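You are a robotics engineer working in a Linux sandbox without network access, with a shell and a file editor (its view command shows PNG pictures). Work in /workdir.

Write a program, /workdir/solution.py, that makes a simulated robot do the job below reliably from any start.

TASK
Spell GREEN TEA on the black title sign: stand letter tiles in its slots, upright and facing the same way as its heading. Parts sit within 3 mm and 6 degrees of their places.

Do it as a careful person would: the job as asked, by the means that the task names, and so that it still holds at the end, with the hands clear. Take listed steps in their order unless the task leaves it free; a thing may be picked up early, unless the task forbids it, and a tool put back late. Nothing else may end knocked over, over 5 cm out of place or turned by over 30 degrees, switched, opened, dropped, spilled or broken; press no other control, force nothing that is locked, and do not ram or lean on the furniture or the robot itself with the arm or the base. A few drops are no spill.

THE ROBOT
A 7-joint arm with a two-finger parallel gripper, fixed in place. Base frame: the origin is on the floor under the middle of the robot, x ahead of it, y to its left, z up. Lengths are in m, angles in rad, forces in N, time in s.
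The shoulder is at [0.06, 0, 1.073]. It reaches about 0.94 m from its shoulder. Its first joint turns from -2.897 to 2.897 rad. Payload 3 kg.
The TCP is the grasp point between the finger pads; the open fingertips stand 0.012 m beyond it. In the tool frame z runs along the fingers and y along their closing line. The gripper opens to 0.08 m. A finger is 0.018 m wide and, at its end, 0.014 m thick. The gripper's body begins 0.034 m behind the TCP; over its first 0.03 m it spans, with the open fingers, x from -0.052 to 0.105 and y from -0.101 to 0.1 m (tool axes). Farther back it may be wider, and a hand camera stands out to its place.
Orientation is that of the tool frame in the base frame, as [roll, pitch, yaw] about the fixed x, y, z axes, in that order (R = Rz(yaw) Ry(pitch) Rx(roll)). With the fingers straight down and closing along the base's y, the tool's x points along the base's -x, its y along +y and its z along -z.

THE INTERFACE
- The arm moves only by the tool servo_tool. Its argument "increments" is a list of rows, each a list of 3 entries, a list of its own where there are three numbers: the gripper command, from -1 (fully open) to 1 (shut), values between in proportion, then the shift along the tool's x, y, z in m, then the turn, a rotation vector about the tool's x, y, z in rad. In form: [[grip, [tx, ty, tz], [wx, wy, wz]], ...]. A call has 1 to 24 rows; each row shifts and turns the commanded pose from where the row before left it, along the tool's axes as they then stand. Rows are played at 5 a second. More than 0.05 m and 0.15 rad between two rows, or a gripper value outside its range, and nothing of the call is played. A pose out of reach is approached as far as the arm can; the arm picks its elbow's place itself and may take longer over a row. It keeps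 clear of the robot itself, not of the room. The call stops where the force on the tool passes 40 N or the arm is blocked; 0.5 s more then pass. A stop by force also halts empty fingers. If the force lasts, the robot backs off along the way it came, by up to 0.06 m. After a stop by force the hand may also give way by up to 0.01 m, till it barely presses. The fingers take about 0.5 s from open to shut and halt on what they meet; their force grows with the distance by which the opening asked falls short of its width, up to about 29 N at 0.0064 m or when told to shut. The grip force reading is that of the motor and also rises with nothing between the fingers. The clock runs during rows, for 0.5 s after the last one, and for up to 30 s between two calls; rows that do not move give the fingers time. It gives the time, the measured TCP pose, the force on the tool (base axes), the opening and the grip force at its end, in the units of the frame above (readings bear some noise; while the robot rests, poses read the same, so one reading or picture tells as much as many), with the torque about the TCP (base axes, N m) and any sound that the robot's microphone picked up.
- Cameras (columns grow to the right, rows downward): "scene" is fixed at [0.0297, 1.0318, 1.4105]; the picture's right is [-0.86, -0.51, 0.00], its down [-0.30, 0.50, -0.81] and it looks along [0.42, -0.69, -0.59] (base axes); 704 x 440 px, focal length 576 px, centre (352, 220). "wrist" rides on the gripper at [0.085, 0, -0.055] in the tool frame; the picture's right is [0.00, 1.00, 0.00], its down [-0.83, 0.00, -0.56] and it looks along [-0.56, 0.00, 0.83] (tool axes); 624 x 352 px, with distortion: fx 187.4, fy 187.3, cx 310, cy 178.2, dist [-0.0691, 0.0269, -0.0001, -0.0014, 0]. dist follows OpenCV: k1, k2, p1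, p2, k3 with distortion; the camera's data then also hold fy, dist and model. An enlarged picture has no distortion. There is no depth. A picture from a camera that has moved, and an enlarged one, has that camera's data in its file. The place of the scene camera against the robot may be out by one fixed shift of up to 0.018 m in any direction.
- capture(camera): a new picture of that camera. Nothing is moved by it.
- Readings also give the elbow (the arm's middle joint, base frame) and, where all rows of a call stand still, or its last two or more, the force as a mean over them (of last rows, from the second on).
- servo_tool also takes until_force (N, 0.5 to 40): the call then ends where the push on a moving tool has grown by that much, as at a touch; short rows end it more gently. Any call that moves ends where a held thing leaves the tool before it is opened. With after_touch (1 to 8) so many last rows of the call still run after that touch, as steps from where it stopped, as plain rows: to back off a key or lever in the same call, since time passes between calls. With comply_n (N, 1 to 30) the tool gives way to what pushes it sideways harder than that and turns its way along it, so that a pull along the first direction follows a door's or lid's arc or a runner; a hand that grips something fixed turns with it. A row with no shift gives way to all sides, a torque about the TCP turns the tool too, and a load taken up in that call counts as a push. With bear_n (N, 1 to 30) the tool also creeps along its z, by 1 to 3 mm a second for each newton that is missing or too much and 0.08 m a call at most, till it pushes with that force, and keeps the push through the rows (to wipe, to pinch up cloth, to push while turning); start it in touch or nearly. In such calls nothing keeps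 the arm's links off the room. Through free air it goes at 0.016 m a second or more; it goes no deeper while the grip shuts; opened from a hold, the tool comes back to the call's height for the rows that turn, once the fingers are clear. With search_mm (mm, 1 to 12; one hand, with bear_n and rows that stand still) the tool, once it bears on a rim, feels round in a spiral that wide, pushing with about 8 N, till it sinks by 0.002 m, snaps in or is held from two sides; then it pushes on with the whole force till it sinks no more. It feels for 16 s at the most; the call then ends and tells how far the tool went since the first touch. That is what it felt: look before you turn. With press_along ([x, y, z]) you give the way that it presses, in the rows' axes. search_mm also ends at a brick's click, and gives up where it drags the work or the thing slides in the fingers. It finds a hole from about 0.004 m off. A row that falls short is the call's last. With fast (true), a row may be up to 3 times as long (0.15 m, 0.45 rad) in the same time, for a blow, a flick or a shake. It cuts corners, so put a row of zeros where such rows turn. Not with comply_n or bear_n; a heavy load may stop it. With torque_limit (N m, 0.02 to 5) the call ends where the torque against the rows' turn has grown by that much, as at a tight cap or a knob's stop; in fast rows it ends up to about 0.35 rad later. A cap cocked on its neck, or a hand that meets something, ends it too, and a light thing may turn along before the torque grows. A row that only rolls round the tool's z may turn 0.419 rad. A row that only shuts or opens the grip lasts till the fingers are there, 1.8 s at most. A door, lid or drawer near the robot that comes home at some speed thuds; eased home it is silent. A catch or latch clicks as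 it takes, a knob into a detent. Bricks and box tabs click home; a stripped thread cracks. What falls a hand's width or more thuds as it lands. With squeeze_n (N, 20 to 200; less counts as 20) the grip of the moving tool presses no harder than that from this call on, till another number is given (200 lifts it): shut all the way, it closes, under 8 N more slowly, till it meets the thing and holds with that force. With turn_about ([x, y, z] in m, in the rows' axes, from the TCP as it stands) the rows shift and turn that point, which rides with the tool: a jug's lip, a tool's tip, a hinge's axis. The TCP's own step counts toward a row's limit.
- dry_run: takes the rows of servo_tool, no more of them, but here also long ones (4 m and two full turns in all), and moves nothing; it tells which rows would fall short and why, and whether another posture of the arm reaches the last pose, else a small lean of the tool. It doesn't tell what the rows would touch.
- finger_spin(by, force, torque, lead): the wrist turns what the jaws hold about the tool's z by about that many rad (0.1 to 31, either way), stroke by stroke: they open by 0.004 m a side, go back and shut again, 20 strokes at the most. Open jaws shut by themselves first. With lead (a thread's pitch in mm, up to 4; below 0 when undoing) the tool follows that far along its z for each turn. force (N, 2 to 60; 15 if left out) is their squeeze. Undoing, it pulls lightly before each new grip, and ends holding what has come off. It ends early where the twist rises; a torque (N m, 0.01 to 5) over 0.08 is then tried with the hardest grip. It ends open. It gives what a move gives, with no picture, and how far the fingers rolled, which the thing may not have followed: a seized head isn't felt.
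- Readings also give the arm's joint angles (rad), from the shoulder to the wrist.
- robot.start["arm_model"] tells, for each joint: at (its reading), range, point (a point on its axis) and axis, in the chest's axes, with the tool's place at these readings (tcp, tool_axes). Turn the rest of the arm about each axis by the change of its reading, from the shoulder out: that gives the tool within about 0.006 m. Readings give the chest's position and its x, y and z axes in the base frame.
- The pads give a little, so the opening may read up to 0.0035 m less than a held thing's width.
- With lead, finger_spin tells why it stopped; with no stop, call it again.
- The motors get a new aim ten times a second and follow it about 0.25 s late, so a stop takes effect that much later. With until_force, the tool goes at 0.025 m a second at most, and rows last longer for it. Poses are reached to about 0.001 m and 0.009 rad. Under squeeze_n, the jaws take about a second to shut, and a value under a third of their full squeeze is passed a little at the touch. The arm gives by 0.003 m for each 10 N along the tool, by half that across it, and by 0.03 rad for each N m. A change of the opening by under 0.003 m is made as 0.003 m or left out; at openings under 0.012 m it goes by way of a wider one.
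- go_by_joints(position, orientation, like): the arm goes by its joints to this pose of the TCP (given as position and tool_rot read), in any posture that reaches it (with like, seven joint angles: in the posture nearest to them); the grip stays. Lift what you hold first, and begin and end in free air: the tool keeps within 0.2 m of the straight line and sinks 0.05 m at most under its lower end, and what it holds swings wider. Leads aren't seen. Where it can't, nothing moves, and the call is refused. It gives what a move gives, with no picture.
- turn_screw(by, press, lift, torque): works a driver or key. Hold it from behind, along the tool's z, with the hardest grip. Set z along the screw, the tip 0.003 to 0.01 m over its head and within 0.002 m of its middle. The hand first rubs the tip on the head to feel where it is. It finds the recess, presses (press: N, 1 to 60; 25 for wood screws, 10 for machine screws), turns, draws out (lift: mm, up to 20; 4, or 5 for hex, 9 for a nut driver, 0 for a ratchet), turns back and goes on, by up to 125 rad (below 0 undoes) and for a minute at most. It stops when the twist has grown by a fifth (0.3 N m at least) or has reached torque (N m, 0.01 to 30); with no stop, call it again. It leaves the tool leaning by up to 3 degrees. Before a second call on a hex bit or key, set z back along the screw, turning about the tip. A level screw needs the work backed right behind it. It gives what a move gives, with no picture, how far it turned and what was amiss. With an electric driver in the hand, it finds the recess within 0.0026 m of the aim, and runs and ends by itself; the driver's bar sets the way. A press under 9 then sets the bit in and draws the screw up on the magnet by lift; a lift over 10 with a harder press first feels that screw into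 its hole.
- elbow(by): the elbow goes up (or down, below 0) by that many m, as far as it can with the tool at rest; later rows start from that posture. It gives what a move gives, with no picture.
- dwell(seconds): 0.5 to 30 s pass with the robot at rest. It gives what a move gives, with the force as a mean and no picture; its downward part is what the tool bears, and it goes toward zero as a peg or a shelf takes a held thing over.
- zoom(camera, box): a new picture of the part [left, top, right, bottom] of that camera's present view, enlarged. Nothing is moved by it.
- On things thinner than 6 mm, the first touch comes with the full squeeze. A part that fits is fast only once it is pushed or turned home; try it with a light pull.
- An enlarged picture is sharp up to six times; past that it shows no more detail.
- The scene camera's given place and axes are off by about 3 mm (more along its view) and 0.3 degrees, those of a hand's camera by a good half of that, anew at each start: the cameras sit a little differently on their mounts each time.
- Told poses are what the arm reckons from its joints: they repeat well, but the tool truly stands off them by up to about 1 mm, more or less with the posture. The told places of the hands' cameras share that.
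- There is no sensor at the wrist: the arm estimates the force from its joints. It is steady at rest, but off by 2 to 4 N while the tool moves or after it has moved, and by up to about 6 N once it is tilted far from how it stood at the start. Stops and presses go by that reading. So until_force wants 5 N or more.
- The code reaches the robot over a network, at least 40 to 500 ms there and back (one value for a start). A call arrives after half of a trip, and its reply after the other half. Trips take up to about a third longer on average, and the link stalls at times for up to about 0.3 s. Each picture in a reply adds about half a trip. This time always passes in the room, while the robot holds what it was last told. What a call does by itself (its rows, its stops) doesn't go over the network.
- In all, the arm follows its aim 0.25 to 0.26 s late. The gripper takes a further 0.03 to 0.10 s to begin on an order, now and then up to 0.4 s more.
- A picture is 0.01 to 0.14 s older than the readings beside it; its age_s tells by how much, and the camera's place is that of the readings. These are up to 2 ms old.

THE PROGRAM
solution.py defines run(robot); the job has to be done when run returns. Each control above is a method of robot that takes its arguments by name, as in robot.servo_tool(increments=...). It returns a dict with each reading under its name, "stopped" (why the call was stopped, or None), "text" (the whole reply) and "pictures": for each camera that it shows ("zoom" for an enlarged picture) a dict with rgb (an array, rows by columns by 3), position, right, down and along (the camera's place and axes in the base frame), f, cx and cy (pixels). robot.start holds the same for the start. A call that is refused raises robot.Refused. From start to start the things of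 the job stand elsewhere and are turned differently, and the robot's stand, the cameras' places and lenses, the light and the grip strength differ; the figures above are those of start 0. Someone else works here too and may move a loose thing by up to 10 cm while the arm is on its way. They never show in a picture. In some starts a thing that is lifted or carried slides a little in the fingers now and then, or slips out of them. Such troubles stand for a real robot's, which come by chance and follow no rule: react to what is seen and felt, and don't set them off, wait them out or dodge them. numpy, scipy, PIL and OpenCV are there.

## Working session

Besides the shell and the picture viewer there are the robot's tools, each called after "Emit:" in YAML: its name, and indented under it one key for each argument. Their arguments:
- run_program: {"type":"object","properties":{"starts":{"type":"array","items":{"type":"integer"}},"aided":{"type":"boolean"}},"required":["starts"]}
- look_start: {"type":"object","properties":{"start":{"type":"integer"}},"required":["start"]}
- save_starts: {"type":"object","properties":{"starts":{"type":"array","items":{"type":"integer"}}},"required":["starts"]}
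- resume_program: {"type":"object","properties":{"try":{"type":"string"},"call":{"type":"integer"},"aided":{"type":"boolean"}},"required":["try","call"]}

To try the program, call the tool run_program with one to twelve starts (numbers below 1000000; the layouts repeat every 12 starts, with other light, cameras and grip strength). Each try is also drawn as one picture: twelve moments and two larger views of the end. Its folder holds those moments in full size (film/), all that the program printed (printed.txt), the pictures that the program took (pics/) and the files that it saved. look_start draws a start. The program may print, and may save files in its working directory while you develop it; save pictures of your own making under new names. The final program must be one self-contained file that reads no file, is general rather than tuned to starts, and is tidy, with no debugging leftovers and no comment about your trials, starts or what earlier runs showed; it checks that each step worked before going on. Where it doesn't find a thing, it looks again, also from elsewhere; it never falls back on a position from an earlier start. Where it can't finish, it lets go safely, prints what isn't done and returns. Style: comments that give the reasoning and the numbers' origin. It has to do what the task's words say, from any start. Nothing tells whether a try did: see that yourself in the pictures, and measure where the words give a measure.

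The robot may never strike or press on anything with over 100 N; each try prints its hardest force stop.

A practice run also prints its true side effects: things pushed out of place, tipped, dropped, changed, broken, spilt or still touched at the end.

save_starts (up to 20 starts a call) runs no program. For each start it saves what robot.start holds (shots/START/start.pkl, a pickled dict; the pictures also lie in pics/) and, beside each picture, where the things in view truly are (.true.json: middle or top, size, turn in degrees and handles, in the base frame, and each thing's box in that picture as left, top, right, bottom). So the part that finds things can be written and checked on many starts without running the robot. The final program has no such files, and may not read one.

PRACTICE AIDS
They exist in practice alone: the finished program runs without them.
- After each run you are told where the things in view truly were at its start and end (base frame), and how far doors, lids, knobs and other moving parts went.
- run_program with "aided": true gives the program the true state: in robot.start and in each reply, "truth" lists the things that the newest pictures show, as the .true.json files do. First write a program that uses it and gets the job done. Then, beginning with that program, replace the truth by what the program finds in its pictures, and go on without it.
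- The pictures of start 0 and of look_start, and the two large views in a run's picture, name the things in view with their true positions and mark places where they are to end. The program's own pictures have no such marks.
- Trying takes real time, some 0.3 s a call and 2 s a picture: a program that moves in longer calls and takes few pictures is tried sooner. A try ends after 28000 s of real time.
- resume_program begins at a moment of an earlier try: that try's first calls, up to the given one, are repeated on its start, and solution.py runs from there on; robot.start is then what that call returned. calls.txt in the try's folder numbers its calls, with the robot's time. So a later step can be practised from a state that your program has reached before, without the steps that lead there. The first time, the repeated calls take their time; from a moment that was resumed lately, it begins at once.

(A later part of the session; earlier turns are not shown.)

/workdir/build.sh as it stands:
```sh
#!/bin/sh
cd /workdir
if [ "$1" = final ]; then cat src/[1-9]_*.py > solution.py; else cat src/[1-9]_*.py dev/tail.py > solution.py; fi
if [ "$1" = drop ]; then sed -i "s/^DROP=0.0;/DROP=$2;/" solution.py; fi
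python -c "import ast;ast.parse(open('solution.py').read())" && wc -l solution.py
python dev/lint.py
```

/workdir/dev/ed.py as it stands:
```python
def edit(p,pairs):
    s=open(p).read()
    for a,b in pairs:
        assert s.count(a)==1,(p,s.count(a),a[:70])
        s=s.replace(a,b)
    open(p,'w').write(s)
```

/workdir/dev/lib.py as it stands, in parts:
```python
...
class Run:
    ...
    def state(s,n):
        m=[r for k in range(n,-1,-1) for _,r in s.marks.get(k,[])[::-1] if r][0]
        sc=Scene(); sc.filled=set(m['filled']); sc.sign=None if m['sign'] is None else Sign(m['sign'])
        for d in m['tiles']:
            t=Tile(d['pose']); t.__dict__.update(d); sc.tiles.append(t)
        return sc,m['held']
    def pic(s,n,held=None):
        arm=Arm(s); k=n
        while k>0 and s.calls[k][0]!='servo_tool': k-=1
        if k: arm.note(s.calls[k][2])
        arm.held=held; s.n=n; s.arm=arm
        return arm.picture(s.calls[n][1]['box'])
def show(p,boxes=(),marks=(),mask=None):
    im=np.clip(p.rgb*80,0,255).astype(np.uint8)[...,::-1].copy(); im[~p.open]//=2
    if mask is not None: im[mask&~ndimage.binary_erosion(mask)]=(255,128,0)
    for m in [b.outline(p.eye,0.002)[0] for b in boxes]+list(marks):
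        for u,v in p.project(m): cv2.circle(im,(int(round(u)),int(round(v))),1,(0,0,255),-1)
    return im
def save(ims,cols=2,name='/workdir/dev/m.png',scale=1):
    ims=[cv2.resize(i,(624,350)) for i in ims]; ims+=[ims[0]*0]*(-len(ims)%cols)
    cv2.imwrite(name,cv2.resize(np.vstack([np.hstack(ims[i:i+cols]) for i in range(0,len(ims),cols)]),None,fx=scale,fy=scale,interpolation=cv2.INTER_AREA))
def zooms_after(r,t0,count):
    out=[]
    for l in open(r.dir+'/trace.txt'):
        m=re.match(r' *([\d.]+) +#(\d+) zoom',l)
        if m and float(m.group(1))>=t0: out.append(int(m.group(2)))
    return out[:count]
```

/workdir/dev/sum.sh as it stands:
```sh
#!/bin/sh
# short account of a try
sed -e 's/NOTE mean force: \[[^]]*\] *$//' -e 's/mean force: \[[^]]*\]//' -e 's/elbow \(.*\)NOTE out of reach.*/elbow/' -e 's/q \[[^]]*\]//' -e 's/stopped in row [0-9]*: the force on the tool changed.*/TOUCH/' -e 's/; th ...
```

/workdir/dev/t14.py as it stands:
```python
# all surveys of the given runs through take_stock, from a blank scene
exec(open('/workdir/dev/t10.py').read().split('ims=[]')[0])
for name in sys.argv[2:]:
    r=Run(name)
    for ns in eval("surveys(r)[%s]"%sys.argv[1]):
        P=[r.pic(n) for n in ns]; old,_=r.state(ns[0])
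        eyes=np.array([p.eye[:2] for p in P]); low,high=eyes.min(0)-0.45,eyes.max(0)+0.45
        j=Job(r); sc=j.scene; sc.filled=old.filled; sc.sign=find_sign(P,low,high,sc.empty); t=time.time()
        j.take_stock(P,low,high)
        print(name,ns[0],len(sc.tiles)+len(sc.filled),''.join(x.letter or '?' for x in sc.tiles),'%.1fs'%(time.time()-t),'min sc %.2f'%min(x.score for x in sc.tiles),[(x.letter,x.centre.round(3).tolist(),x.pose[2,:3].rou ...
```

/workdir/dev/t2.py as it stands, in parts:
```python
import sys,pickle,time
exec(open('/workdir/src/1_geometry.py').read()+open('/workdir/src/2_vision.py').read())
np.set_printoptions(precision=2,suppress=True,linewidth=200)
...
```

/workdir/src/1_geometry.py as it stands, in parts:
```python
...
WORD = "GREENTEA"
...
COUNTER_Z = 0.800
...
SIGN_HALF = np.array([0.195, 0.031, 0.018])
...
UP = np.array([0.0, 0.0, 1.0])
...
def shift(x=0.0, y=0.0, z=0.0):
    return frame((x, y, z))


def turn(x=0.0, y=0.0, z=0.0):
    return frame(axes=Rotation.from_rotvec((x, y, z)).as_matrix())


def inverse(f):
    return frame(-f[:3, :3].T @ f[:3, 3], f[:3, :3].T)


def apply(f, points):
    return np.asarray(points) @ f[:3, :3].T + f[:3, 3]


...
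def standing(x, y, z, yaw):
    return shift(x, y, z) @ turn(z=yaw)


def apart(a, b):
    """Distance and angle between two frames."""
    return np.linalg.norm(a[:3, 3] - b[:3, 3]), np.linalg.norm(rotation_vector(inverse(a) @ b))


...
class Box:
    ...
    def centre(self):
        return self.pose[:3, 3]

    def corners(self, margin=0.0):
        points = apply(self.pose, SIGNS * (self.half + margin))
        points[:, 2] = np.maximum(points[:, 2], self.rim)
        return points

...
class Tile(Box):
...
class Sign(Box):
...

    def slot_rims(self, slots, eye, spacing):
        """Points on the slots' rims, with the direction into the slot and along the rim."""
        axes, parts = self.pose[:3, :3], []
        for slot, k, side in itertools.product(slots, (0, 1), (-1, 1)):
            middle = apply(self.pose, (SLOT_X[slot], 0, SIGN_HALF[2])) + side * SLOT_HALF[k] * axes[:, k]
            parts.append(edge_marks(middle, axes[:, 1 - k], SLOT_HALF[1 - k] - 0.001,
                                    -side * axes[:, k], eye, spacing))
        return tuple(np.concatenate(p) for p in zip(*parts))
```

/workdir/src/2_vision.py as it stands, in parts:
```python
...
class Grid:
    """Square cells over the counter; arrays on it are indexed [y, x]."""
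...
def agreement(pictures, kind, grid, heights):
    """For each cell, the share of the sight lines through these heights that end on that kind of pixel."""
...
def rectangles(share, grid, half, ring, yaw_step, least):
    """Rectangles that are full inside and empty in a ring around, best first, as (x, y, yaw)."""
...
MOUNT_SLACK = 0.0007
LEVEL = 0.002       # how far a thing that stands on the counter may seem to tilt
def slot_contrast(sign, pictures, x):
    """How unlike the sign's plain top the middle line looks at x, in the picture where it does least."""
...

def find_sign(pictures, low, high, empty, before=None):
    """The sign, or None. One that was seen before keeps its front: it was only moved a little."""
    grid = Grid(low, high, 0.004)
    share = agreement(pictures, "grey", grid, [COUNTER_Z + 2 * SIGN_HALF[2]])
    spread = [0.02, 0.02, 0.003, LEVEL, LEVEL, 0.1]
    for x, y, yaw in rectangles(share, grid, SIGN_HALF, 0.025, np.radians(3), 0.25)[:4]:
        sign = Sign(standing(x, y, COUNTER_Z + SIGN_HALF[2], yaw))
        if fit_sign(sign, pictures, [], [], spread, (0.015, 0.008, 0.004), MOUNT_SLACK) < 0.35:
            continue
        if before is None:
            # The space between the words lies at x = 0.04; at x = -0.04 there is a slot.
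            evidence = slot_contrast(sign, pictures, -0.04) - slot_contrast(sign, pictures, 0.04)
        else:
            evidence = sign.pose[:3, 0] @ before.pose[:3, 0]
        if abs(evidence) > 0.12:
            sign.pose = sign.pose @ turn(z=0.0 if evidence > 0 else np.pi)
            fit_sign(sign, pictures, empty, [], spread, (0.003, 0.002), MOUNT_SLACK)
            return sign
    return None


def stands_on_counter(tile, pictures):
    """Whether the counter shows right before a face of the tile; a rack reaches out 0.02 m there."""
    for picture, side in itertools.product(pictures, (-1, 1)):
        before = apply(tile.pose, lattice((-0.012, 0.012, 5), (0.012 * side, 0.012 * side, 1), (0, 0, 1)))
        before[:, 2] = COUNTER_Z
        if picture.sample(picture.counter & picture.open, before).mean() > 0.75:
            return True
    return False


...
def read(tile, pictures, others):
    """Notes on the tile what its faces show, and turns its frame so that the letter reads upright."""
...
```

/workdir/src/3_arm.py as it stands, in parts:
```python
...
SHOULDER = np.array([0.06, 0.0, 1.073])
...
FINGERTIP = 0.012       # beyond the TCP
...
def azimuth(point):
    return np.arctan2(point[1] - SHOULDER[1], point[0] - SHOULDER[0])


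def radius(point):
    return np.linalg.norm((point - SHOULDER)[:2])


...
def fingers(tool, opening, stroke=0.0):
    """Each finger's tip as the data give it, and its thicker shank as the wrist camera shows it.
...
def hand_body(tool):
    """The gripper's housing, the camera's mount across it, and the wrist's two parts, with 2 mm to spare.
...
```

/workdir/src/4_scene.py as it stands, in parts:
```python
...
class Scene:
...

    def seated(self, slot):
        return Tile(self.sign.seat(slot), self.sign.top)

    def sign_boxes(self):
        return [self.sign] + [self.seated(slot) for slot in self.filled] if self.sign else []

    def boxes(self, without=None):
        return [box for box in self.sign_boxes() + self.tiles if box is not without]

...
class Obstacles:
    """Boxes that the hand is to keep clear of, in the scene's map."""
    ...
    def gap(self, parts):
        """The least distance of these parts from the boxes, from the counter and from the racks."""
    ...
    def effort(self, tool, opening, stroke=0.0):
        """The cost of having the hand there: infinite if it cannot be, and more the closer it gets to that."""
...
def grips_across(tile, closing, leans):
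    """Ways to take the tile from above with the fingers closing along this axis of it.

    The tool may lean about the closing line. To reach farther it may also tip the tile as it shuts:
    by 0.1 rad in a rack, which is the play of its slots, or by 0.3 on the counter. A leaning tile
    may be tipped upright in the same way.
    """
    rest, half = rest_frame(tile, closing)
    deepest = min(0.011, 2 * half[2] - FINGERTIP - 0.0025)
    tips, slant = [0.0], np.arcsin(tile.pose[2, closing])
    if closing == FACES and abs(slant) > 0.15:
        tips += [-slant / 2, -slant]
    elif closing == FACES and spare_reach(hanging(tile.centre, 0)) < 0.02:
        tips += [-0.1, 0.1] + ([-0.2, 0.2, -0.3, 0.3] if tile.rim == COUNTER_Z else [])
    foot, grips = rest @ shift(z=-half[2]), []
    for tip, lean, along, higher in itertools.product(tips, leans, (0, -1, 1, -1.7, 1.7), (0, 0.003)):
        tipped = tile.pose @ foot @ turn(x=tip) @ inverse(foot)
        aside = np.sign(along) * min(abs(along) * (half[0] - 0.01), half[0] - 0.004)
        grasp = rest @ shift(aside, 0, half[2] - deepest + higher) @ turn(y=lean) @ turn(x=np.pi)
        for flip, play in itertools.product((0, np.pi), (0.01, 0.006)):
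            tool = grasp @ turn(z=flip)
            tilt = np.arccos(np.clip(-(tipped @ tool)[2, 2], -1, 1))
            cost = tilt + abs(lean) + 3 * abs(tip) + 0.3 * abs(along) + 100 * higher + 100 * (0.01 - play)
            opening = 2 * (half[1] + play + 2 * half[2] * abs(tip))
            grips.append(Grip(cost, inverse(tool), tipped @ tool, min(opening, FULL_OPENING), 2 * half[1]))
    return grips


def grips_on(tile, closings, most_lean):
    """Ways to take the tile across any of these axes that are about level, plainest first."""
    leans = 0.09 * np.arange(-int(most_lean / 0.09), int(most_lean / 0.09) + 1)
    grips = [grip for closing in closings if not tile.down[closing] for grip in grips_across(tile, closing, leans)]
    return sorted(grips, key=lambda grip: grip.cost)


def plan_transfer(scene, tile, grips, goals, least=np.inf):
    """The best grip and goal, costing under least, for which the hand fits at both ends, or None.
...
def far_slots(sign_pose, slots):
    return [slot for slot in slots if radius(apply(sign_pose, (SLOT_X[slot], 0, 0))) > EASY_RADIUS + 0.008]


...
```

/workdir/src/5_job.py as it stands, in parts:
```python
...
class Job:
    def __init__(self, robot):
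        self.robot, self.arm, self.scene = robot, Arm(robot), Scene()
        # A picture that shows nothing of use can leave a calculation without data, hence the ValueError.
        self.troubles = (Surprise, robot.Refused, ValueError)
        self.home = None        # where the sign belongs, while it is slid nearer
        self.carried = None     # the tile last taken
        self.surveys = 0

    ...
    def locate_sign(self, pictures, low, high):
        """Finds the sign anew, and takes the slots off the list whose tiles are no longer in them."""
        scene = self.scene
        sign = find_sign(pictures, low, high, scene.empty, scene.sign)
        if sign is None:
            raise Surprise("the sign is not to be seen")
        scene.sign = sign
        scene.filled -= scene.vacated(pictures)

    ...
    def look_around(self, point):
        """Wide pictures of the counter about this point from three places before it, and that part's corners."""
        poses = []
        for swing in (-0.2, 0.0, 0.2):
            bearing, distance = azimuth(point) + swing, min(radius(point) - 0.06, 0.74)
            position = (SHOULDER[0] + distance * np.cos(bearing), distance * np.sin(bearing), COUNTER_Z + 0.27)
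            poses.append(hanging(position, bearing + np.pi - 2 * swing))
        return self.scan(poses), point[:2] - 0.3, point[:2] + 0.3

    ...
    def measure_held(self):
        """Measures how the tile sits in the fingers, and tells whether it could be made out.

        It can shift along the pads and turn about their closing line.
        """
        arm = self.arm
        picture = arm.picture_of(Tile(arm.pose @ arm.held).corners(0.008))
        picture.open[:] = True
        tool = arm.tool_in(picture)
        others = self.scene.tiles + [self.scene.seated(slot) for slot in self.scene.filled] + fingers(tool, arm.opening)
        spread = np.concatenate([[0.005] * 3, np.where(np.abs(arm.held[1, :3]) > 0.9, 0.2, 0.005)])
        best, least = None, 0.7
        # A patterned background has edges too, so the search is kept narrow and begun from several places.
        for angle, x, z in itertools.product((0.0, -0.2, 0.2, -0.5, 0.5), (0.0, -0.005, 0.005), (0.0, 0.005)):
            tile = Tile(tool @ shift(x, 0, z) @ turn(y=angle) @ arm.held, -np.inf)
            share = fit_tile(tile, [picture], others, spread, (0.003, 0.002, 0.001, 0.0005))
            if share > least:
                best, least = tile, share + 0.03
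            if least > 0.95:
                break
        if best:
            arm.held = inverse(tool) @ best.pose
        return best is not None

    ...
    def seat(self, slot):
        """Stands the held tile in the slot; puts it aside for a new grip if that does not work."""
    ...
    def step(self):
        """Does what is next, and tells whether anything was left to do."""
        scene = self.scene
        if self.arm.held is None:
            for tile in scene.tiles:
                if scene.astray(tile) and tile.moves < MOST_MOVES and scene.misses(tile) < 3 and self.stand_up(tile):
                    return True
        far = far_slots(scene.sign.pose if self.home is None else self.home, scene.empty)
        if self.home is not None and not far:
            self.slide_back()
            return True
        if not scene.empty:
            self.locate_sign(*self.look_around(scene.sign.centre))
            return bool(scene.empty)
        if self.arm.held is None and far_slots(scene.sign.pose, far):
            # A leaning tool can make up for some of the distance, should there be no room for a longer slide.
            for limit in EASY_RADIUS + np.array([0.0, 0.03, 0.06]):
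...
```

```bash
cd /workdir && python - <<'E'
exec(open('dev/ed.py').read())
s=open('src/2_vision.py').read()
a=s.index('def find_sign('); b=s.index('def stands_on_counter')
s=s[:a]+'''def find_sign(pictures, low, high, filled, before):
    """The sign with tiles in the filled slots, or None. One seen before keeps its front: it was moved but little."""
    grid, top = Grid(low, high, 0.004), [COUNTER_Z + 2 * SIGN_HALF[2]]
    share = agreement(pictures, "grey", grid, top)
    if filled:
        share = np.minimum(share + agreement(pictures, "tile", grid, top), 1)
    poses = [standing(x, y, COUNTER_Z + SIGN_HALF[2], yaw)
             for x, y, yaw in rectangles(share, grid, SIGN_HALF, 0.025, np.radians(3), 0.25)[:6]]
    if before:
        poses = [before.pose] + [pose @ turn(z=np.pi * (pose[:3, 0] @ before.pose[:3, 0] < 0)) for pose in poses]
    spread, signs = [0.02, 0.02, 0.003, LEVEL, LEVEL, 0.1], [Sign(pose) for pose in poses]
    shares = [fit_sign(sign, pictures, [], [sign.seated(slot) for slot in filled], spread,
                       (0.015, 0.008, 0.004), MOUNT_SLACK) for sign in signs]
    if max(shares, default=0) < 0.6:
        return None
    sign = signs[np.argmax(shares)]
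    if not before:
        # The space between the words lies at x = 0.04; at x = -0.04 there is a slot.
        evidence = slot_contrast(sign, pictures, -0.04) - slot_contrast(sign, pictures, 0.04)
        if not abs(evidence) > 0.12:
            return None
        sign.pose = sign.pose @ turn(z=np.pi * (evidence < 0))
    fit_sign(sign, pictures, [slot for slot in range(len(WORD)) if slot not in filled],
             [sign.seated(slot) for slot in filled], spread, (0.003, 0.002), MOUNT_SLACK)
    return sign


'''+s[b:]
open('src/2_vision.py','w').write(s)
edit('src/1_geometry.py',[('''    def slot_rims(self''','''    def seated(self, slot):
        return Tile(self.seat(slot), self.top)

    def slot_rims(self''')])
edit('src/4_scene.py',[('''    def seated(self, slot):
        return Tile(self.sign.seat(slot), self.sign.top)

''',''),
("""    for tip, lean, along, higher in itertools.product(tips, leans, (0, -1, 1, -1.7, 1.7), (0, 0.003)):
""","""    # The higher grips are for tight places; 8 mm of the fingertips still hold a tile.
    heights = [higher for higher in (0, 0.003, 0.014) if FINGERTIP + deepest - higher > 0.008]
    for tip, lean, along, higher in itertools.product(tips, leans, (0, -1, 1, -1.7, 1.7), heights):
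"""),
("itertools.product((0, np.pi), (0.01, 0.006))","itertools.product((0, np.pi), (0.01, 0.006, 0.003))"),
("100 * higher + 100 * (0.01 - play)","100 * higher + 0.004 / play - 0.4"),
])
import re
for f in ('src/4_scene.py','src/5_job.py'):
    s=open(f).read(); s=s.replace('self.seated(','self.sign.seated(').replace('scene.seated(','scene.sign.seated('); open(f,'w').write(s)
edit('src/5_job.py',[
("find_sign(pictures, low, high, scene.empty, scene.sign)","find_sign(pictures, low, high, scene.filled, scene.sign)"),
("""        self.home = None        # where the sign belongs, while it is slid nearer
""","""        self.home = None        # where the sign belongs, while it is slid nearer
        self.far = []           # the slots for which it was slid
"""),
("""        far = far_slots(scene.sign.pose if self.home is None else self.home, scene.empty)
""","""        if self.home is None:
            self.far = far_slots(scene.sign.pose, scene.empty)
        far = [slot for slot in self.far if slot in scene.empty]
"""),
])
E
sed -i 's/find_sign(P,low,high,sc.empty)/find_sign(P,low,high,sc.filled,old.sign)/' dev/t14.py dev/t10.py
cat > dev/t17.py <<'E'
exec(open('/workdir/dev/lib.py').read())
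_fs=fit_sign; SH=[]
def fit_sign(s,*a):
    x=_fs(s,*a); SH.append((x,s.centre.copy())); return x
O=[]
for name in sys.argv[1:]:
    r=Run(name); cur=[]; 
    for l in open(r.dir+'/trace.txt'):
        if re.search('> (survey|look_around)',l): cur=[]
        m=re.search(r'#(\d+) zoom',l)
        if m: cur.append(int(m.group(1)))
        m=re.search(r'> locate_sign .*\[ *([-\d.e]+) +([-\d.e]+) *\] \[ *([-\d.e]+) +([-\d.e]+) *\]',l)
        if m:
            v=np.array(list(map(float,m.groups()))); st=[x for k,x in r.marks[cur[-1]] if k=='locate_sign'][0]
            P=[r.pic(n,st['held']) for n in cur]; SH.clear(); before=None if st['sign'] is None else Sign(st['sign'])
            if before is not None and len(O)%2: before=Sign(before.pose@shift(0.042))
            s=find_sign(P,v[:2],v[2:],st['filled'],before)
            if s is None: print('NONE',name,l[:8],[round(float(x),2) for x,_ in SH]); continue
            err=0 if before is None else apart(s.pose,st['sign'])
            best=max(x for x,c in SH[:-1]); second=max([x for x,c in SH[:-1] if np.linalg.norm(c-s.centre)>0.01],default=0)
            O.append((best,second,best-second))
            if before is not None and (err[0]>0.008 or err[1]>0.05) or best-second<0.05 or best<0.8: print(name,l[:8],len(st['filled']),np.round(err,3),'%.2f %.2f'%(best,second))
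print(len(O),np.percentile(O,[0,10,50,100],axis=0).T.tolist())
E
python dev/t17.py 017_start6 017_start5 010_start0 010_start1 010_start2 010_start3 > /tmp/a.txt 2>&1 & python dev/t17.py 017_start4 009_start6 011_start7 011_start8 011_start9 011_start10 011_start11 014_start7 > /tmp/b.txt 2>&1; wait; cat /tmp/a.txt /tmp/b.txt | cut -c1-250 | tail -30
```

```text
017_start5  396.1 > 0 [0.01 0.  ] 0.84 0.82
017_start5  439.5 > 0 [0.02 0.  ] 0.85 0.13
017_start5  486.9 > 0 [0.04 0.  ] 0.86 0.86
017_start5  532.2 > 1 [0.01 0.  ] 0.90 0.86
010_start2  129.8 > 0 [0.   0.09] 0.83 0.00
51 [[0.8288770053475936, 0.8683729433272395, 0.9682080924855492, 0.997907949790795], [0.0, 0.0, 0.281437125748503, 0.8673469387755102], [0.007343643614434403, 0.0932275754758155, 0.6880715417516752, 0.9968051118210862]]
65 [[0.8103448275862069, 0.8451201586162104, 0.9439834024896265, 1.0], [0.0, 0.0, 0.6021505376344086, 0.8781609195402299], [0.0848376005403082, 0.13386532834549422, 0.3150576772498387, 0.9974874371859297]]
```

```bash
cd /workdir && python - <<'E'
exec(open('dev/ed.py').read())
edit('src/2_vision.py',[
("""    spread, signs = [0.02, 0.02, 0.003, LEVEL, LEVEL, 0.1], [Sign(pose) for pose in poses]
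    shares = [fit_sign(sign, pictures, [], [sign.seated(slot) for slot in filled], spread,
                       (0.015, 0.008, 0.004), MOUNT_SLACK) for sign in signs]
    if max(shares, default=0) < 0.6:
        return None
    sign = signs[np.argmax(shares)]
    if not before:
        # The space between the words lies at x = 0.04; at x = -0.04 there is a slot.
        evidence = slot_contrast(sign, pictures, -0.04) - slot_contrast(sign, pictures, 0.04)
        if not abs(evidence) > 0.12:
            return None
        sign.pose = sign.pose @ turn(z=np.pi * (evidence < 0))
    fit_sign(sign, pictures, [slot for slot in range(len(WORD)) if slot not in filled],
             [sign.seated(slot) for slot in filled], spread, (0.003, 0.002), MOUNT_SLACK)
    return sign
""","""    empty = [slot for slot in range(len(WORD)) if slot not in filled]
    spread, best, least = [0.02, 0.02, 0.003, LEVEL, LEVEL, 0.1], None, 0.5
    for sign in map(Sign, poses):
        seated = [sign.seated(slot) for slot in filled]
        if fit_sign(sign, pictures, [], seated, spread, (0.015, 0.008, 0.004), MOUNT_SLACK) < 0.35:
            continue
        if not before:
            # The space between the words lies at x = 0.04; at x = -0.04 there is a slot.
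            evidence = slot_contrast(sign, pictures, -0.04) - slot_contrast(sign, pictures, 0.04)
            if not abs(evidence) > 0.12:
                continue
            sign.pose = sign.pose @ turn(z=np.pi * (evidence < 0))
        share = fit_sign(sign, pictures, empty, seated, spread, (0.003, 0.002), MOUNT_SLACK)
        if share > least:
            best, least = sign, share
    return best
""")])
s=open('dev/t17.py').read()
s=s.replace("x=_fs(s,*a); SH.append((x,s.centre.copy())); return x","x=_fs(s,*a); SH.extend([(x,s.centre.copy())]*(len(a[4])==2)); return x").replace("SH[:-1]","SH")
s=s.replace("print(name,l[:8],len(st['filled']),np.round(err,3),","print(name,l[:8],len(st['filled']),np.round(1000*np.array(err)),[(round(float(x),2),(1000*(c-st['sign'][:3,3])).round().tolist()) for x,c in SH] if before else '',")
open('dev/t17.py','w').write(s)
E
python dev/t17.py 017_start6 017_start5 010_start0 010_start1 010_start2 010_start3 > /tmp/a.txt 2>&1 & python dev/t17.py 017_start4 009_start6 011_start7 011_start8 011_start9 011_start10 011_start11 014_start7 > /tmp/b.txt 2>&1; wait; cat /tmp/a.txt /tmp/b.txt | cut -c1-250 | tail -30; grep -E '< (locate|measure)_sign' runs/017_start5/trace.txt | awk '$1>350 && $1<600' | cut -c1-100
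```

```text
017_start5  396.1 > 0 [35.  1.] [(0.76, [24.0, 25.0, 3.0]), (0.74, [-8.0, -7.0, 3.0])] 0.76 0.74
017_start5  439.5 > 0 [17.  2.] [(0.95, [12.0, 12.0, -3.0]), (0.95, [12.0, 12.0, -3.0])] 0.95 0.00
017_start5  486.9 > 0 [2. 6.] [(0.75, [26.0, 26.0, 1.0]), (0.75, [-3.0, -3.0, 1.0]), (0.76, [-1.0, -1.0, 1.0])] 0.76 0.75
010_start2  129.8 > 0 [ 4. 93.] [(0.93, [4.0, 3.0, -1.0]), (0.93, [4.0, 3.0, -1.0])] 0.93 0.00
51 [[0.7605473204104903, 0.918086500655308, 0.9662921348314607, 0.9968944099378882], [0.0, 0.0, 0.0, 0.8801897983392646], [0.012519270399537707, 0.10724325841382698, 0.918086500655308, 0.9968253968253968]]
65 [[0.8401360544217688, 0.8740465145567893, 0.9550045913682277, 0.9967948717948718], [0.0, 0.0, 0.34190231362467866, 0.7792056074766355], [0.18687911657935352, 0.23785681124207855, 0.6433081528144566, 0.9954462659380692]]
 354.2 < locate_sign  (0.5265 0.4296 0.8172 yaw 43.7 tilt 0.1)set()
 359.7 < locate_sign  (0.5264 0.4298 0.8173 yaw 43.8 tilt 0.1)set()
 370.1 < measure_sign  (0.5232 0.4258 0.8163 yaw 43.7 tilt 0.0)
 396.1 < locate_sign  (0.5126 0.4352 0.8172 yaw 44.2 tilt 0.0)set()
 439.5 < locate_sign  (0.5250 0.4469 0.8139 yaw 44.1 tilt 0.1)set()
 462.1 < measure_sign  (0.5206 0.4420 0.8166 yaw 44.2 tilt 0.1)
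 486.9 < locate_sign  (0.5223 0.4046 0.8174 yaw 44.1 tilt 0.0)set()
 513.7 < measure_sign  (0.5286 0.4108 0.8167 yaw 44.2 tilt 0.0)
 532.2 < locate_sign  (0.5283 0.4109 0.8172 yaw 44.1 tilt 0.1){7}
 543.1 < measure_sign  (0.5250 0.4068 0.8164 yaw 44.1 tilt 0.0)
 568.6 < locate_sign  (0.5251 0.4470 0.8171 yaw 44.0 tilt 0.0){7}
 591.6 < measure_sign  (0.5254 0.4469 0.8162 yaw 44.2 tilt 0.0)
```

```bash
cd /workdir && cat > dev/a.py <<'E'
exec(open('/workdir/dev/lib.py').read())
r=Run('017_start5'); ims=[]
ns=zooms_after(r,385,3); print(ns)
for n in ns:
    p=r.pic(n); s=Sign(standing(0.5215,0.4437,0.818,np.radians(44.1)))
    ims.append(show(p,[s],mask=p.grey))
for n in ns:
    p=r.pic(n); ims.append(np.dstack([np.clip(200+300*p.redness,0,255).astype(np.uint8)]*3))
save(ims,3,scale=0.9)
E
python dev/a.py
```

```text
[257, 259, 261]
```

View /workdir/dev/m.png

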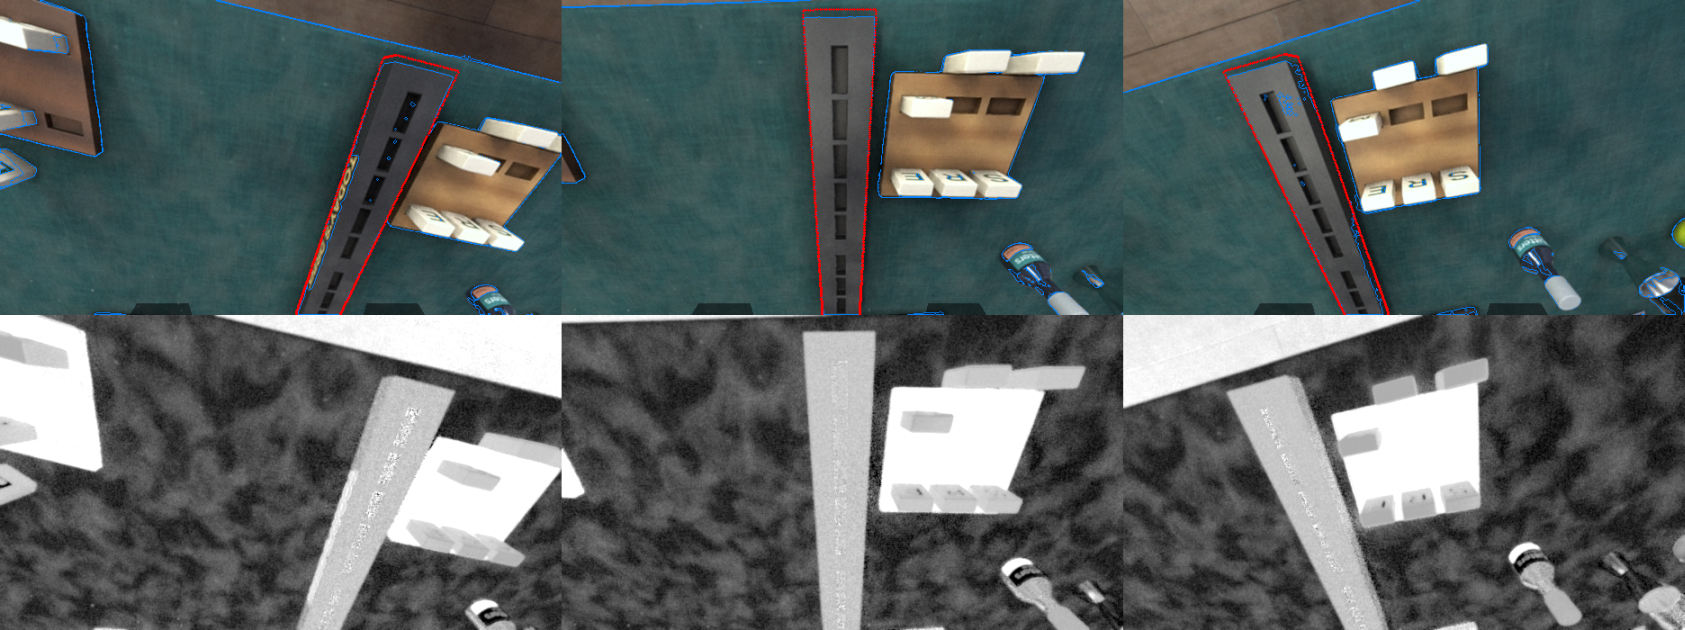

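```bash
cd /workdir && python - <<'E'
exec(open('dev/ed.py').read())
s=open('src/2_vision.py').read()
a=s.index('def find_sign('); b=s.index('def stands_on_counter')
s=s[:a]+'''def match_sign(pose, pictures, filled, front_known):
    """How well a sign about this frame, with tiles in the filled slots, matches the pictures, and that sign."""
    sign, spread = Sign(pose), [0.02, 0.02, 0.003, LEVEL, LEVEL, 0.1]
    seated = [sign.seated(slot) for slot in filled]
    if fit_sign(sign, pictures, [], seated, spread, (0.015, 0.008, 0.004), MOUNT_SLACK) < 0.35:
        return 0.0, sign
    if not front_known:
        # The space between the words lies at x = 0.04; at x = -0.04 there is a slot.
        evidence = slot_contrast(sign, pictures, -0.04) - slot_contrast(sign, pictures, 0.04)
        if not abs(evidence) > 0.12:
            return 0.0, sign
        sign.pose = sign.pose @ turn(z=np.pi * (evidence < 0))
    empty = [slot for slot in range(len(WORD)) if slot not in filled]
    return fit_sign(sign, pictures, empty, seated, spread, (0.003, 0.002), MOUNT_SLACK), sign


def find_sign(pictures, low, high, filled, before):
    """The sign, or None. One that was seen before keeps its front: it can only have been moved a little."""
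    grid, top = Grid(low, high, 0.004), [COUNTER_Z + 2 * SIGN_HALF[2]]
    share = agreement(pictures, "grey", grid, top)
    if filled:
        share = np.minimum(share + agreement(pictures, "tile", grid, top), 1)
    poses = [standing(x, y, COUNTER_Z + SIGN_HALF[2], yaw)
             for x, y, yaw in rectangles(share, grid, SIGN_HALF, 0.025, np.radians(3), 0.25)[:6]]
    if before:
        poses = [before.pose] + [pose @ turn(z=np.pi * (pose[:3, 0] @ before.pose[:3, 0] < 0)) for pose in poses]
    best = (0.0, None)
    for _ in range(2):
        best = max([best] + [match_sign(pose, pictures, filled, bool(before)) for pose in poses], key=lambda m: m[0])
        # Its long edges match wherever it lies along them, so the best one is also tried at shifts along itself.
        poses = [best[1].pose @ shift(x) for x in (-0.04, -0.02, 0.02, 0.04)] if best[1] else []
    return best[1] if best[0] > 0.5 else None


'''+s[b:]
open('src/2_vision.py','w').write(s)
edit('src/5_job.py',[("""        for swing in (-0.2, 0.0, 0.2):
            bearing, distance = azimuth(point) + swing, min(radius(point) - 0.06, 0.74)
            position = (SHOULDER[0] + distance * np.cos(bearing), distance * np.sin(bearing), COUNTER_Z + 0.27)
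""","""        for swing, nearer in ((-0.2, 0.02), (0.0, 0.11), (0.2, 0.02)):      # together they show the whole sign
            bearing, distance = azimuth(point) + swing, min(radius(point) - nearer, 0.74)
            position = (SHOULDER[0] + distance * np.cos(bearing), distance * np.sin(bearing), COUNTER_Z + 0.3)
""")])
E
python dev/t17.py 017_start6 017_start5 010_start0 010_start1 010_start2 010_start3 > /tmp/a.txt 2>&1 & python dev/t17.py 017_start4 009_start6 011_start7 011_start8 011_start9 011_start10 011_start11 014_start7 > /tmp/b.txt 2>&1; wait; cat /tmp/a.txt /tmp/b.txt | cut -c1-250 | tail -30
cat > dev/a.py <<'E'
exec(open('/workdir/dev/lib.py').read())
r=Run('017_start6'); n=zooms_after(r,760,1)[0]; sc,_=r.state(n+1)
t=[x for x in sc.tiles if x.letter=='R'][0]
for way in (-UP,t.down):
    t0=time.time(); g=grips_on(t,[0,1,2],1.4); p=plan_transfer(sc if 0 else sc,t,g,[(0.0,shift(0.1,-0.1,-0.036)@t.pose)]) if 0 else None
sc.room=sc.from_clutter=np.ones(sc.grid.shape); sc.inset=sc.room
ob=Obstacles(sc,sc.boxes()); t0=time.time(); ok=[(round(float(x.cost),2),round(x.opening,3)) for x in g if ob.effort(x.tool,x.opening)<np.inf]; print(len(g),len(ok),ok[:5],time.time()-t0)
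E
python dev/a.py
```

```text
017_start5  439.5 > 0 [17.  2.] [(0.95, [12.0, 12.0, -3.0]), (0.95, [12.0, 12.0, -3.0]), (0.73, [-7.0, -7.0, -3.0]), (0.95, [12.0, 12.0, -3.0]), (0.95, [12.0, 12.0, -3.0]), (0.79, [43.0, 41.0, -3.0])] 0.95 0.79
017_start5  486.9 > 0 [16.  6.] [(0.75, [26.0, 26.0, 1.0]), (0.75, [-3.0, -3.0, 1.0]), (0.76, [-1.0, -1.0, 1.0]), (0.72, [-20.0, -19.0, 1.0]), (0.71, [-12.0, -11.0, 1.0]), (0.78, [11.0, 12.0, 1.0]), (0.75, [26.0, 26.0, 1.0])] 0.78 0.76
010_start2  129.8 > 0 [ 4. 93.] [(0.93, [4.0, 3.0, -1.0]), (0.93, [4.0, 3.0, -1.0]), (0.68, [2.0, 30.0, -0.0]), (0.93, [4.0, 3.0, -1.0]), (0.93, [4.0, 3.0, -1.0]), (0.61, [5.0, -22.0, -0.0])] 0.93 0.68
51 [[0.7819548872180451, 0.9229671897289586, 0.9672293942403177, 0.9968944099378882], [0.0, 0.5562913907284768, 0.751604621309371, 0.8821428571428571], [0.019723967452878743, 0.1021805726662276, 0.21836429398031476, 0.9782608695652174]]
65 [[0.8492501973164956, 0.8768376098889701, 0.9550045913682277, 0.9967948717948718], [0.0, 0.6157730742539903, 0.6920052424639581, 0.8152610441767069], [0.05663978226957411, 0.19831639241681054, 0.2416349273522358, 0.9697344039530574]]
5580 0 [] 4.1661927700042725
```

```bash
cd /workdir && cat >> dev/a.py <<'E'
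print(1000*apply(inverse(sc.sign.pose),t.corners()))
best=sorted(((ob.gap(fingers(x.tool,x.opening)),ob.gap(hand_body(x.tool)),x.cost,x.width,x.opening) for x in g if x.cost<3.2),reverse=True)[:5]; print(np.array(best)*[1000,1000,1,1000,1000])
E
python dev/a.py
```

```text
5580 0 [] 4.067273378372192
[[-47.65 -39.91  54.9 ]
 [  7.74 -22.71  54.92]
 [-51.8  -26.54  54.9 ]
 [  3.59  -9.34  54.92]
 [-47.64 -39.91  18.9 ]
 [  7.75 -22.71  18.92]
 [-51.79 -26.54  18.9 ]
 [  3.6   -9.34  18.92]]
[[  0.26 107.     2.84  58.    64.  ]
 [  0.26 107.     2.84  58.    64.  ]
 [  0.06 104.44   3.02  58.    64.  ]
 [  0.06 104.44   2.36  58.    70.  ]
 [  0.06 104.44   3.02  58.    64.  ]]
```

```bash
cd /workdir && python - <<'E'
exec(open('dev/ed.py').read())
edit('src/4_scene.py',[
("""    # The higher grips are for tight places; 8 mm of the fingertips still hold a tile.
    heights = [higher for higher in (0, 0.003, 0.014) if FINGERTIP + deepest - higher > 0.008]
    for tip, lean, along, higher in itertools.product(tips, leans, (0, -1, 1, -1.7, 1.7), heights):
        tipped = tile.pose @ foot @ turn(x=tip) @ inverse(foot)
        aside = np.sign(along) * min(abs(along) * (half[0] - 0.01), half[0] - 0.004)
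""","""    # Grips nearer to the tile's rim are for tight places; 8 mm of the pads each way still hold it.
    heights = [higher for higher in (0, 0.003, 0.014) if FINGERTIP + deepest - higher > 0.008]
    asides = [(0.0, 0.0)] + [(side * (half[0] - inset), cost) for side in (-1, 1)
                             for inset, cost in ((0.01, 0.3), (0.004, 0.5), (-0.001, 1.5)) if inset < half[0]]
    for tip, lean, (aside, off_centre), higher in itertools.product(tips, leans, asides, heights):
        tipped = tile.pose @ foot @ turn(x=tip) @ inverse(foot)
"""),
("0.3 * abs(along) + 100 * higher","off_centre + 100 * higher"),
])
E
python dev/a.py | head -1; ./build.sh drop 0.5
```

```text
6696 16 [(3.08, np.float64(0.078)), (3.08, np.float64(0.078)), (3.17, np.float64(0.07)), (3.17, np.float64(0.07)), (3.35, np.float64(0.07))] 5.154599905014038
1833 solution.py
unknown attribute __name__ 1823
unknown attribute __dict__ 1799
```

Emit:
run_program:
  starts: [6,9,10,11]
  aided: true

```text
start 6: the program ran to its end; ended at 1366 s after 860 calls; force stops 0; side effects: none; picture: runs/018_start6/film.png
truly, at the start (base frame, m): title sign middle [0.509, 0.467, 0.818], turned -34.0 degrees; letter g tile middle [0.738, 0.193, 0.836], turned -21.0 degrees; letter r tile middle [0.257, 0.673, 0.836], turned -35.0 degrees; letter e tile middle [0.214, 0.61, 0.836], turned -35.0 degrees; letter e tile middle [0.296, 0.646, 0.836], turned -35.0 degrees; letter n tile middle [0.711, 0.122, 0.836], turned -21.0 degrees; letter t tile middle [0.134, 0.62, 0.829], turned 147.0 degrees; letter e tile middle [0.65, 0.227, 0.836], turned -21.0 degrees; letter a tile middle [0.623, 0.156, 0.836], turned -21.0 degrees; letter m tile middle [0.253, 0.583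, 0.836], turned -35.0 degrees; oak letter rack middle [0.236, 0.641, 0.808], turned -35.0 degrees; letter s tile middle [0.219, 0.699, 0.836], turned -35.0 degrees; bottle cap middle [0.284, 0.798, 0.916], turned -35.0 degrees; bitters bottle middle [0.284, 0.798, 0.865], turned -35.0 degrees
truly, at the end (base frame, m): title sign middle [0.509, 0.467, 0.818], turned -34.0 degrees; letter g tile middle [0.379, 0.556, 0.851], turned -34.0 degrees; letter r tile middle [0.414, 0.533, 0.851], turned -34.0 degrees; letter e tile middle [0.604, 0.403, 0.851], turned -34.0 degrees; letter e tile middle [0.449, 0.509, 0.851], turned -34.0 degrees; letter n tile middle [0.518, 0.462, 0.851], turned -34.0 degrees; letter t tile middle [0.457, 0.429, 0.818], turned 73.0 degrees; letter e tile middle [0.484, 0.485, 0.851], turned -34.0 degrees; letter a tile middle [0.639, 0.379, 0.851], turned -34.0 degrees
Looking again: the tile slipped out of the fingers.
Looking again: the tile slipped out of the fingers.
Looking again: the arm was stopped on its way.
Looking again: the tile slipped out of the fingers.
Looking again: the tile slipped out of the fingers.
Looking again: the arm was stopped on its way.
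Looking again: the tile slipped out of the fingers.
Looking again: a tile is not where it was.
Looking again: the arm was stopped on its way.
Looking again: a tile is not where it was.
Looking again: a tile is not where it was.
Looking again: the arm was stopped on its way.
Looking again: no tile for the empty slots was found or can be taken.
Looking again: a tile is not where it was.
Looking again: the arm was stopped on its way.
Looking again: a tile is not where it was.
Looking again: a tile is not where it was.
Looking again: the arm was stopped on its way.
Looking again: no tile for the empty slots was found or can be taken.
Looking again: a tile is not where it was.
Looking again: the arm was stopped on its way.
Looking again: a tile is not where it was.
Looking again: a tile is not where it was.
Looking again: the arm was stopped on its way.
Not done: no tile in slot 6 (T)
clock 1366 cpu 266 calls 1040

start 9: the program ran to its end; ended at 826 s after 466 calls; force stops 0; side effects: none; picture: runs/018_start9/film.png
truly, at the start (base frame, m): title sign middle [0.476, 0.627, 0.818], turned 53.0 degrees; letter g tile middle [0.786, 0.262, 0.836], turned -65.0 degrees; letter r tile middle [0.302, 0.757, 0.836], turned -28.0 degrees; letter e tile middle [0.266, 0.69, 0.836], turned -28.0 degrees; letter e tile middle [0.344, 0.735, 0.836], turned -28.0 degrees; letter n tile middle [0.717, 0.23, 0.836], turned -65.0 degrees; letter t tile middle [0.225, 0.713, 0.836], turned -28.0 degrees; letter e tile middle [0.747, 0.347, 0.836], turned -65.0 degrees; letter a tile middle [0.678, 0.315, 0.836], turned -65.0 degrees
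truly, at the end (base frame, m): title sign middle [0.466, 0.621, 0.818], turned 44.0 degrees; letter g tile middle [0.353, 0.512, 0.851], turned 44.0 degrees; letter r tile middle [0.383, 0.541, 0.851], turned 44.0 degrees; letter e tile middle [0.445, 0.6, 0.851], turned 44.0 degrees; letter e tile middle [0.549, 0.701, 0.851], turned 44.0 degrees; letter n tile middle [0.474, 0.629, 0.851], turned 44.0 degrees; letter t tile middle [0.519, 0.672, 0.851], turned 44.0 degrees; letter e tile middle [0.414, 0.571, 0.851], turned 44.0 degrees; letter a tile middle [0.58, 0.729, 0.851], turned 43.0 degrees; letter m tile middle [0.307, 0.668, 0.836], turned -29.0 degrees; oak letter rack middle [0.284, 0.724, 0.808], turned -29.0 degrees
truly, parts that move: middle toy truck wheel turns from 0 (shut) to 360 (open) degrees: -0 at the start, -0 to -0 on the way, -0 at the end
Looking again: the tile slipped out of the fingers.
Looking again: the tile slipped out of the fingers.
Looking again: a tile is not where it was.
Looking again: the tile slipped out of the fingers.
Looking again: the tile slipped out of the fingers.
GREEN TEA stands on the sign.
clock 826 cpu 73 calls 589

start 10: the program ran to its end; ended at 838 s after 457 calls; force stops 0; side effects: none; picture: runs/018_start10/film.png
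truly, at the start (base frame, m): title sign middle [0.532, 0.484, 0.818], turned -142.0 degrees; letter g tile middle [0.903, 0.117, 0.829], turned 133.0 degrees; letter r tile middle [0.4, 0.608, 0.829], turned -70.0 degrees; letter e tile middle [0.326, 0.512, 0.836], turned -43.0 degrees; letter e tile middle [0.412, 0.535, 0.836], turned -43.0 degrees; letter n tile middle [0.774, 0.039, 0.836], turned -55.0 degrees; letter t tile middle [0.291, 0.544, 0.836], turned -43.0 degrees; letter e tile middle [0.781, 0.16, 0.836], turned -55.0 degrees; letter a tile middle [0.719, 0.116, 0.836], turned -55.0 degrees; letter m tile middle [0.36, 0.48, 0.836], turned -43.0 degrees; oak letter rack middle [0.352, 0.54, 0.808], turned -43.0 degrees; letter s tile middle [0.344, 0.6, 0.836], turned -43.0 degrees; letter k tile middle [0.746, 0.077, 0.836], turned -55.0 degrees
truly, at the end (base frame, m): title sign middle [0.534, 0.481, 0.818], turned -143.0 degrees; letter g tile middle [0.659, 0.575, 0.851], turned -143.0 degrees; letter r tile middle [0.626, 0.55, 0.851], turned -143.0 degrees; letter e tile middle [0.593, 0.525, 0.851], turned -142.0 degrees; letter e tile middle [0.559, 0.499, 0.851], turned -143.0 degrees; letter n tile middle [0.526, 0.475, 0.851], turned -143.0 degrees; letter t tile middle [0.476, 0.437, 0.851], turned -143.0 degrees; letter e tile middle [0.442, 0.411, 0.851], turned -143.0 degrees; letter a tile middle [0.409, 0.386, 0.851], turned -143.0 degrees; letter m tile middle [0.356, 0.479, 0.836], turned -47.0 degrees; oak letter rack middle [0.352, 0.54, 0.808], turned -47.0 degrees
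Looking again: the sign met something while it slid.
Looking again: the tile slipped out of the fingers.
Looking again: the tile slipped out of the fingers.
Looking again: the tile slipped out of the fingers.
Looking again: the tile slipped out of the fingers.
GREEN TEA stands on the sign.
clock 838 cpu 83 calls 577

start 11: the program ran to its end; ended at 580 s after 369 calls; force stops 0; side effects: none; picture: runs/018_start11/film.png
truly, at the start (base frame, m): title sign middle [0.609, 0.467, 0.818], turned -88.0 degrees; letter g tile middle [0.84, 0.113, 0.836], turned -51.0 degrees; letter r tile middle [0.348, 0.568, 0.836], turned -45.0 degrees; letter e tile middle [0.294, 0.514, 0.836], turned -45.0 degrees; letter e tile middle [0.255, 0.613, 0.829], turned -148.0 degrees; letter n tile middle [0.781, 0.065, 0.836], turned -51.0 degrees; letter t tile middle [0.261, 0.547, 0.836], turned -45.0 degrees; letter e tile middle [0.78, 0.185, 0.836], turned -51.0 degrees; letter a tile middle [0.721, 0.137, 0.836], turned -51.0 degrees; letter m tile middle [0.327, 0.481, 0.836], turned -45.0 degrees; letter s tile middle [0.315, 0.601, 0.836], turned -45.0 degrees; oak letter rack middle [0.321, 0.541, 0.808], turned -45.0 degrees; bottle cap middle [0.39, 0.763, 0.916], turned -35.0 degrees; bitters bottle middle [0.39, 0.763, 0.865], turned -35.0 degrees
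truly, at the end (base frame, m): title sign middle [0.609, 0.468, 0.818], turned -88.0 degrees; letter g tile middle [0.604, 0.625, 0.851], turned -88.0 degrees; letter r tile middle [0.605, 0.583, 0.851], turned -88.0 degrees; letter e tile middle [0.607, 0.541, 0.851], turned -89.0 degrees; letter e tile middle [0.608, 0.499, 0.851], turned -88.0 degrees; letter n tile middle [0.609, 0.457, 0.851], turned -89.0 degrees; letter t tile middle [0.611, 0.395, 0.851], turned -88.0 degrees; letter e tile middle [0.612, 0.354, 0.851], turned -89.0 degrees; letter a tile middle [0.613, 0.312, 0.851], turned -88.0 degrees; letter m tile middle [0.33, 0.483, 0.836], turned -43.0 degrees; oak letter rack middle [0.322, 0.543, 0.808], turned -43.0 degrees; letter s tile middle [0.314, 0.604, 0.836], turned -44.0 degrees
Looking again: the tile slipped out of the fingers.
Looking again: the tile slipped out of the fingers.
Looking again: the arm was stopped on its way.
GREEN TEA stands on the sign.
clock 580 cpu 47 calls 470
```

```bash
cd /workdir && for s in 6 11; do grep -B3 -m3 -E '! (survey|look_around|inspect|measure_sign|take|set_down|check_seated) the arm' runs/018_start$s/trace.txt | sed -e 's/NOTE mean force: \[[^]]*\] *$//' | grep -v zoom | cut -c1-230; echo; done; sh dev/sum.sh runs/018_start10 170 | head -8;  sh dev/sum.sh runs/018_start9 130 '|< locate'
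```

```text
 184.0       #116 elbow [-0.0749, 0.4559, 1.1213] F [-1.1, -0.2, 0.6] w 0.0 q [1.51, -0.32, 0.32, 2.29, 0.12, 1.06, -0.1]  NOTE out of reach, approached as far as the arm can: row 1
 187.2       #118 7 [-0.185, 0.4041, 1.1198] F [-1.6, -1.2, -0.3] w 0.0 q [2.82, -0.4, -0.64, 2.3, -0.28, 1.08, 0.22]  NOTE out of reach, approached as far as the arm can: row 5 (row 5: the arm would meet the robot's body; short b
 187.2 ! survey the arm was stopped on its way
--
 352.1       #220 elbow [-0.074, 0.456, 1.1207] F [-2.0, -1.6, 1.5] w 0.0 q [1.7, -0.31, 0.14, 2.3, 0.06, 1.05, -0.05]  NOTE out of reach, approached as far as the arm can: row 1
 355.2       #222 7 [-0.1864, 0.4028, 1.1212] F [-1.0, -0.8, 1.2] w 0.0 q [2.85, -0.41, -0.66, 2.3, -0.29, 1.09, 0.23]  NOTE out of reach, approached as far as the arm can: row 5 (row 5: the arm would meet the robot's body; short 
 355.2 ! survey the arm was stopped on its way
--
 517.9       #324 elbow [-0.0744, 0.4553, 1.1205] F [-1.5, -0.3, -0.1] w 0.0 q [1.31, -0.36, 0.5, 2.3, 0.2, 1.06, -0.16]  NOTE out of reach, approached as far as the arm can: row 1
 521.4       #326 7 [-0.1849, 0.4028, 1.1204] F [-1.7, 0.9, -0.9] w 0.0 q [2.84, -0.41, -0.65, 2.3, -0.29, 1.09, 0.22]  NOTE out of reach, approached as far as the arm can: row 5 (row 5: the arm would meet the robot's body; short 
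 521.4 ! survey the arm was stopped on its way

 487.2       #306 elbow [-0.064, 0.4806, 1.1213] F [-1.2, -0.2, 0.2] w 0.0 q [1.3, -0.28, 0.48, 2.23, 0.15, 1.07, -0.12]  NOTE out of reach, approached as far as the arm can: row 1
 491.0       #308 7 [-0.1964, 0.4235, 1.1211] F [-0.5, 0.0, 1.0] w 0.0 q [2.75, -0.3, -0.59, 2.23, -0.19, 1.07, 0.15]  NOTE out of reach, approached as far as the arm can: row 5 (row 5: the arm would meet the robot's body; short b
 491.0 ! survey the arm was stopped on its way

  24.2 > slide_sign [320] [0]
 121.1 > slide_sign [8] []
 145.4 ! slide_sign the sign met something while it slid
 145.4 ! slide_back the sign met something while it slid
 200.3 > slide_sign [(0.5349 0.4822 0.8151 yaw -142.6 tilt 0.1) (0.5350 0.4723 0.8153 yaw -145.2 tilt 0.1) (0.5351 0.4625 0.8155 yaw -147.7 tilt 0.0) (0.5351 0.4526 0.815
 391.6 ! DROP on purpose
 462.6 ! DROP on purpose
 551.0       #299 3 [0.5266, 0.4757, 0.8657] F [-4.0, -1.0, -0.5] w 0.0141  stopped in row 3: it sank and bears again, or is held from two sides  | the tool went since th
  22.8 < locate_sign  (0.4784 0.6290 0.8154 yaw 52.8 tilt 0.2)set()
  22.8 > slide_sign [198] [5 6 7]
  68.8 < locate_sign  (0.4194 0.5904 0.8160 yaw 1.6 tilt 0.3)set()
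 173.5 ! DROP on purpose
 206.9 < locate_sign  (0.4196 0.5915 0.8146 yaw 1.7 tilt 0.0){6, 7}
 251.1       #142 3 [0.4882, 0.5919, 0.8685] F [1.5, 0.4, 0.2] w 0.014  stopped in row 3: it sank and bears again, or is held from
 266.5 < locate_sign  (0.4193 0.5909 0.8161 yaw 1.9 tilt 0.1){5, 6, 7}
 266.5 > slide_sign [19] []
 304.6 < locate_sign  (0.4681 0.6230 0.8159 yaw 43.9 tilt 0.1){5, 6, 7}
 372.4 ! DROP on purpose
 406.8 < locate_sign  (0.4686 0.6238 0.8148 yaw 43.9 tilt 0.1){4, 5, 6, 7}
 406.8 > stand_up Tile[E 0.93 (0.4444 0.6097 0.8629 yaw 42.8 tilt 0.6) up [-0.   -0.01  1.  ] rim 0.800 sc 0.99]
 428.7 > stand_up Tile[E 0.93 (0.4402 0.6081 0.8636 yaw 43.6 tilt 0.2) up [ 0. -0.  1.] rim 0.800 sc 0.85]
 438.8 > set_down (0.5000 0.4500 0.8290 yaw -44.4 tilt 0.0)
 450.6 > stand_up Tile[None 0.00 (0.4409 0.6050 0.8348 yaw 22.1 tilt 0.0) up [0. 0. 1.] rim 0.816 sc 0.45]
 456.7 ! inspect a tile is not where it was
 486.3 < locate_sign  (0.4684 0.6237 0.8149 yaw 43.9 tilt 0.2){4, 5, 6, 7}
 647.6 ! DROP on purpose
 685.4 < locate_sign  (0.4678 0.6232 0.8160 yaw 43.8 tilt 0.1){1, 2, 3, 4, 5, 6, 7}
 722.1 ! DROP on purpose
 755.6 < locate_sign  (0.4684 0.6239 0.8152 yaw 43.9 tilt 0.1){1, 2, 3, 4, 5, 6, 7}
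 822.1 < locate_sign  (0.4684 0.6234 0.8178 yaw 43.8 tilt 0.1){0, 1, 2, 3, 4, 5, 6, 7}
```

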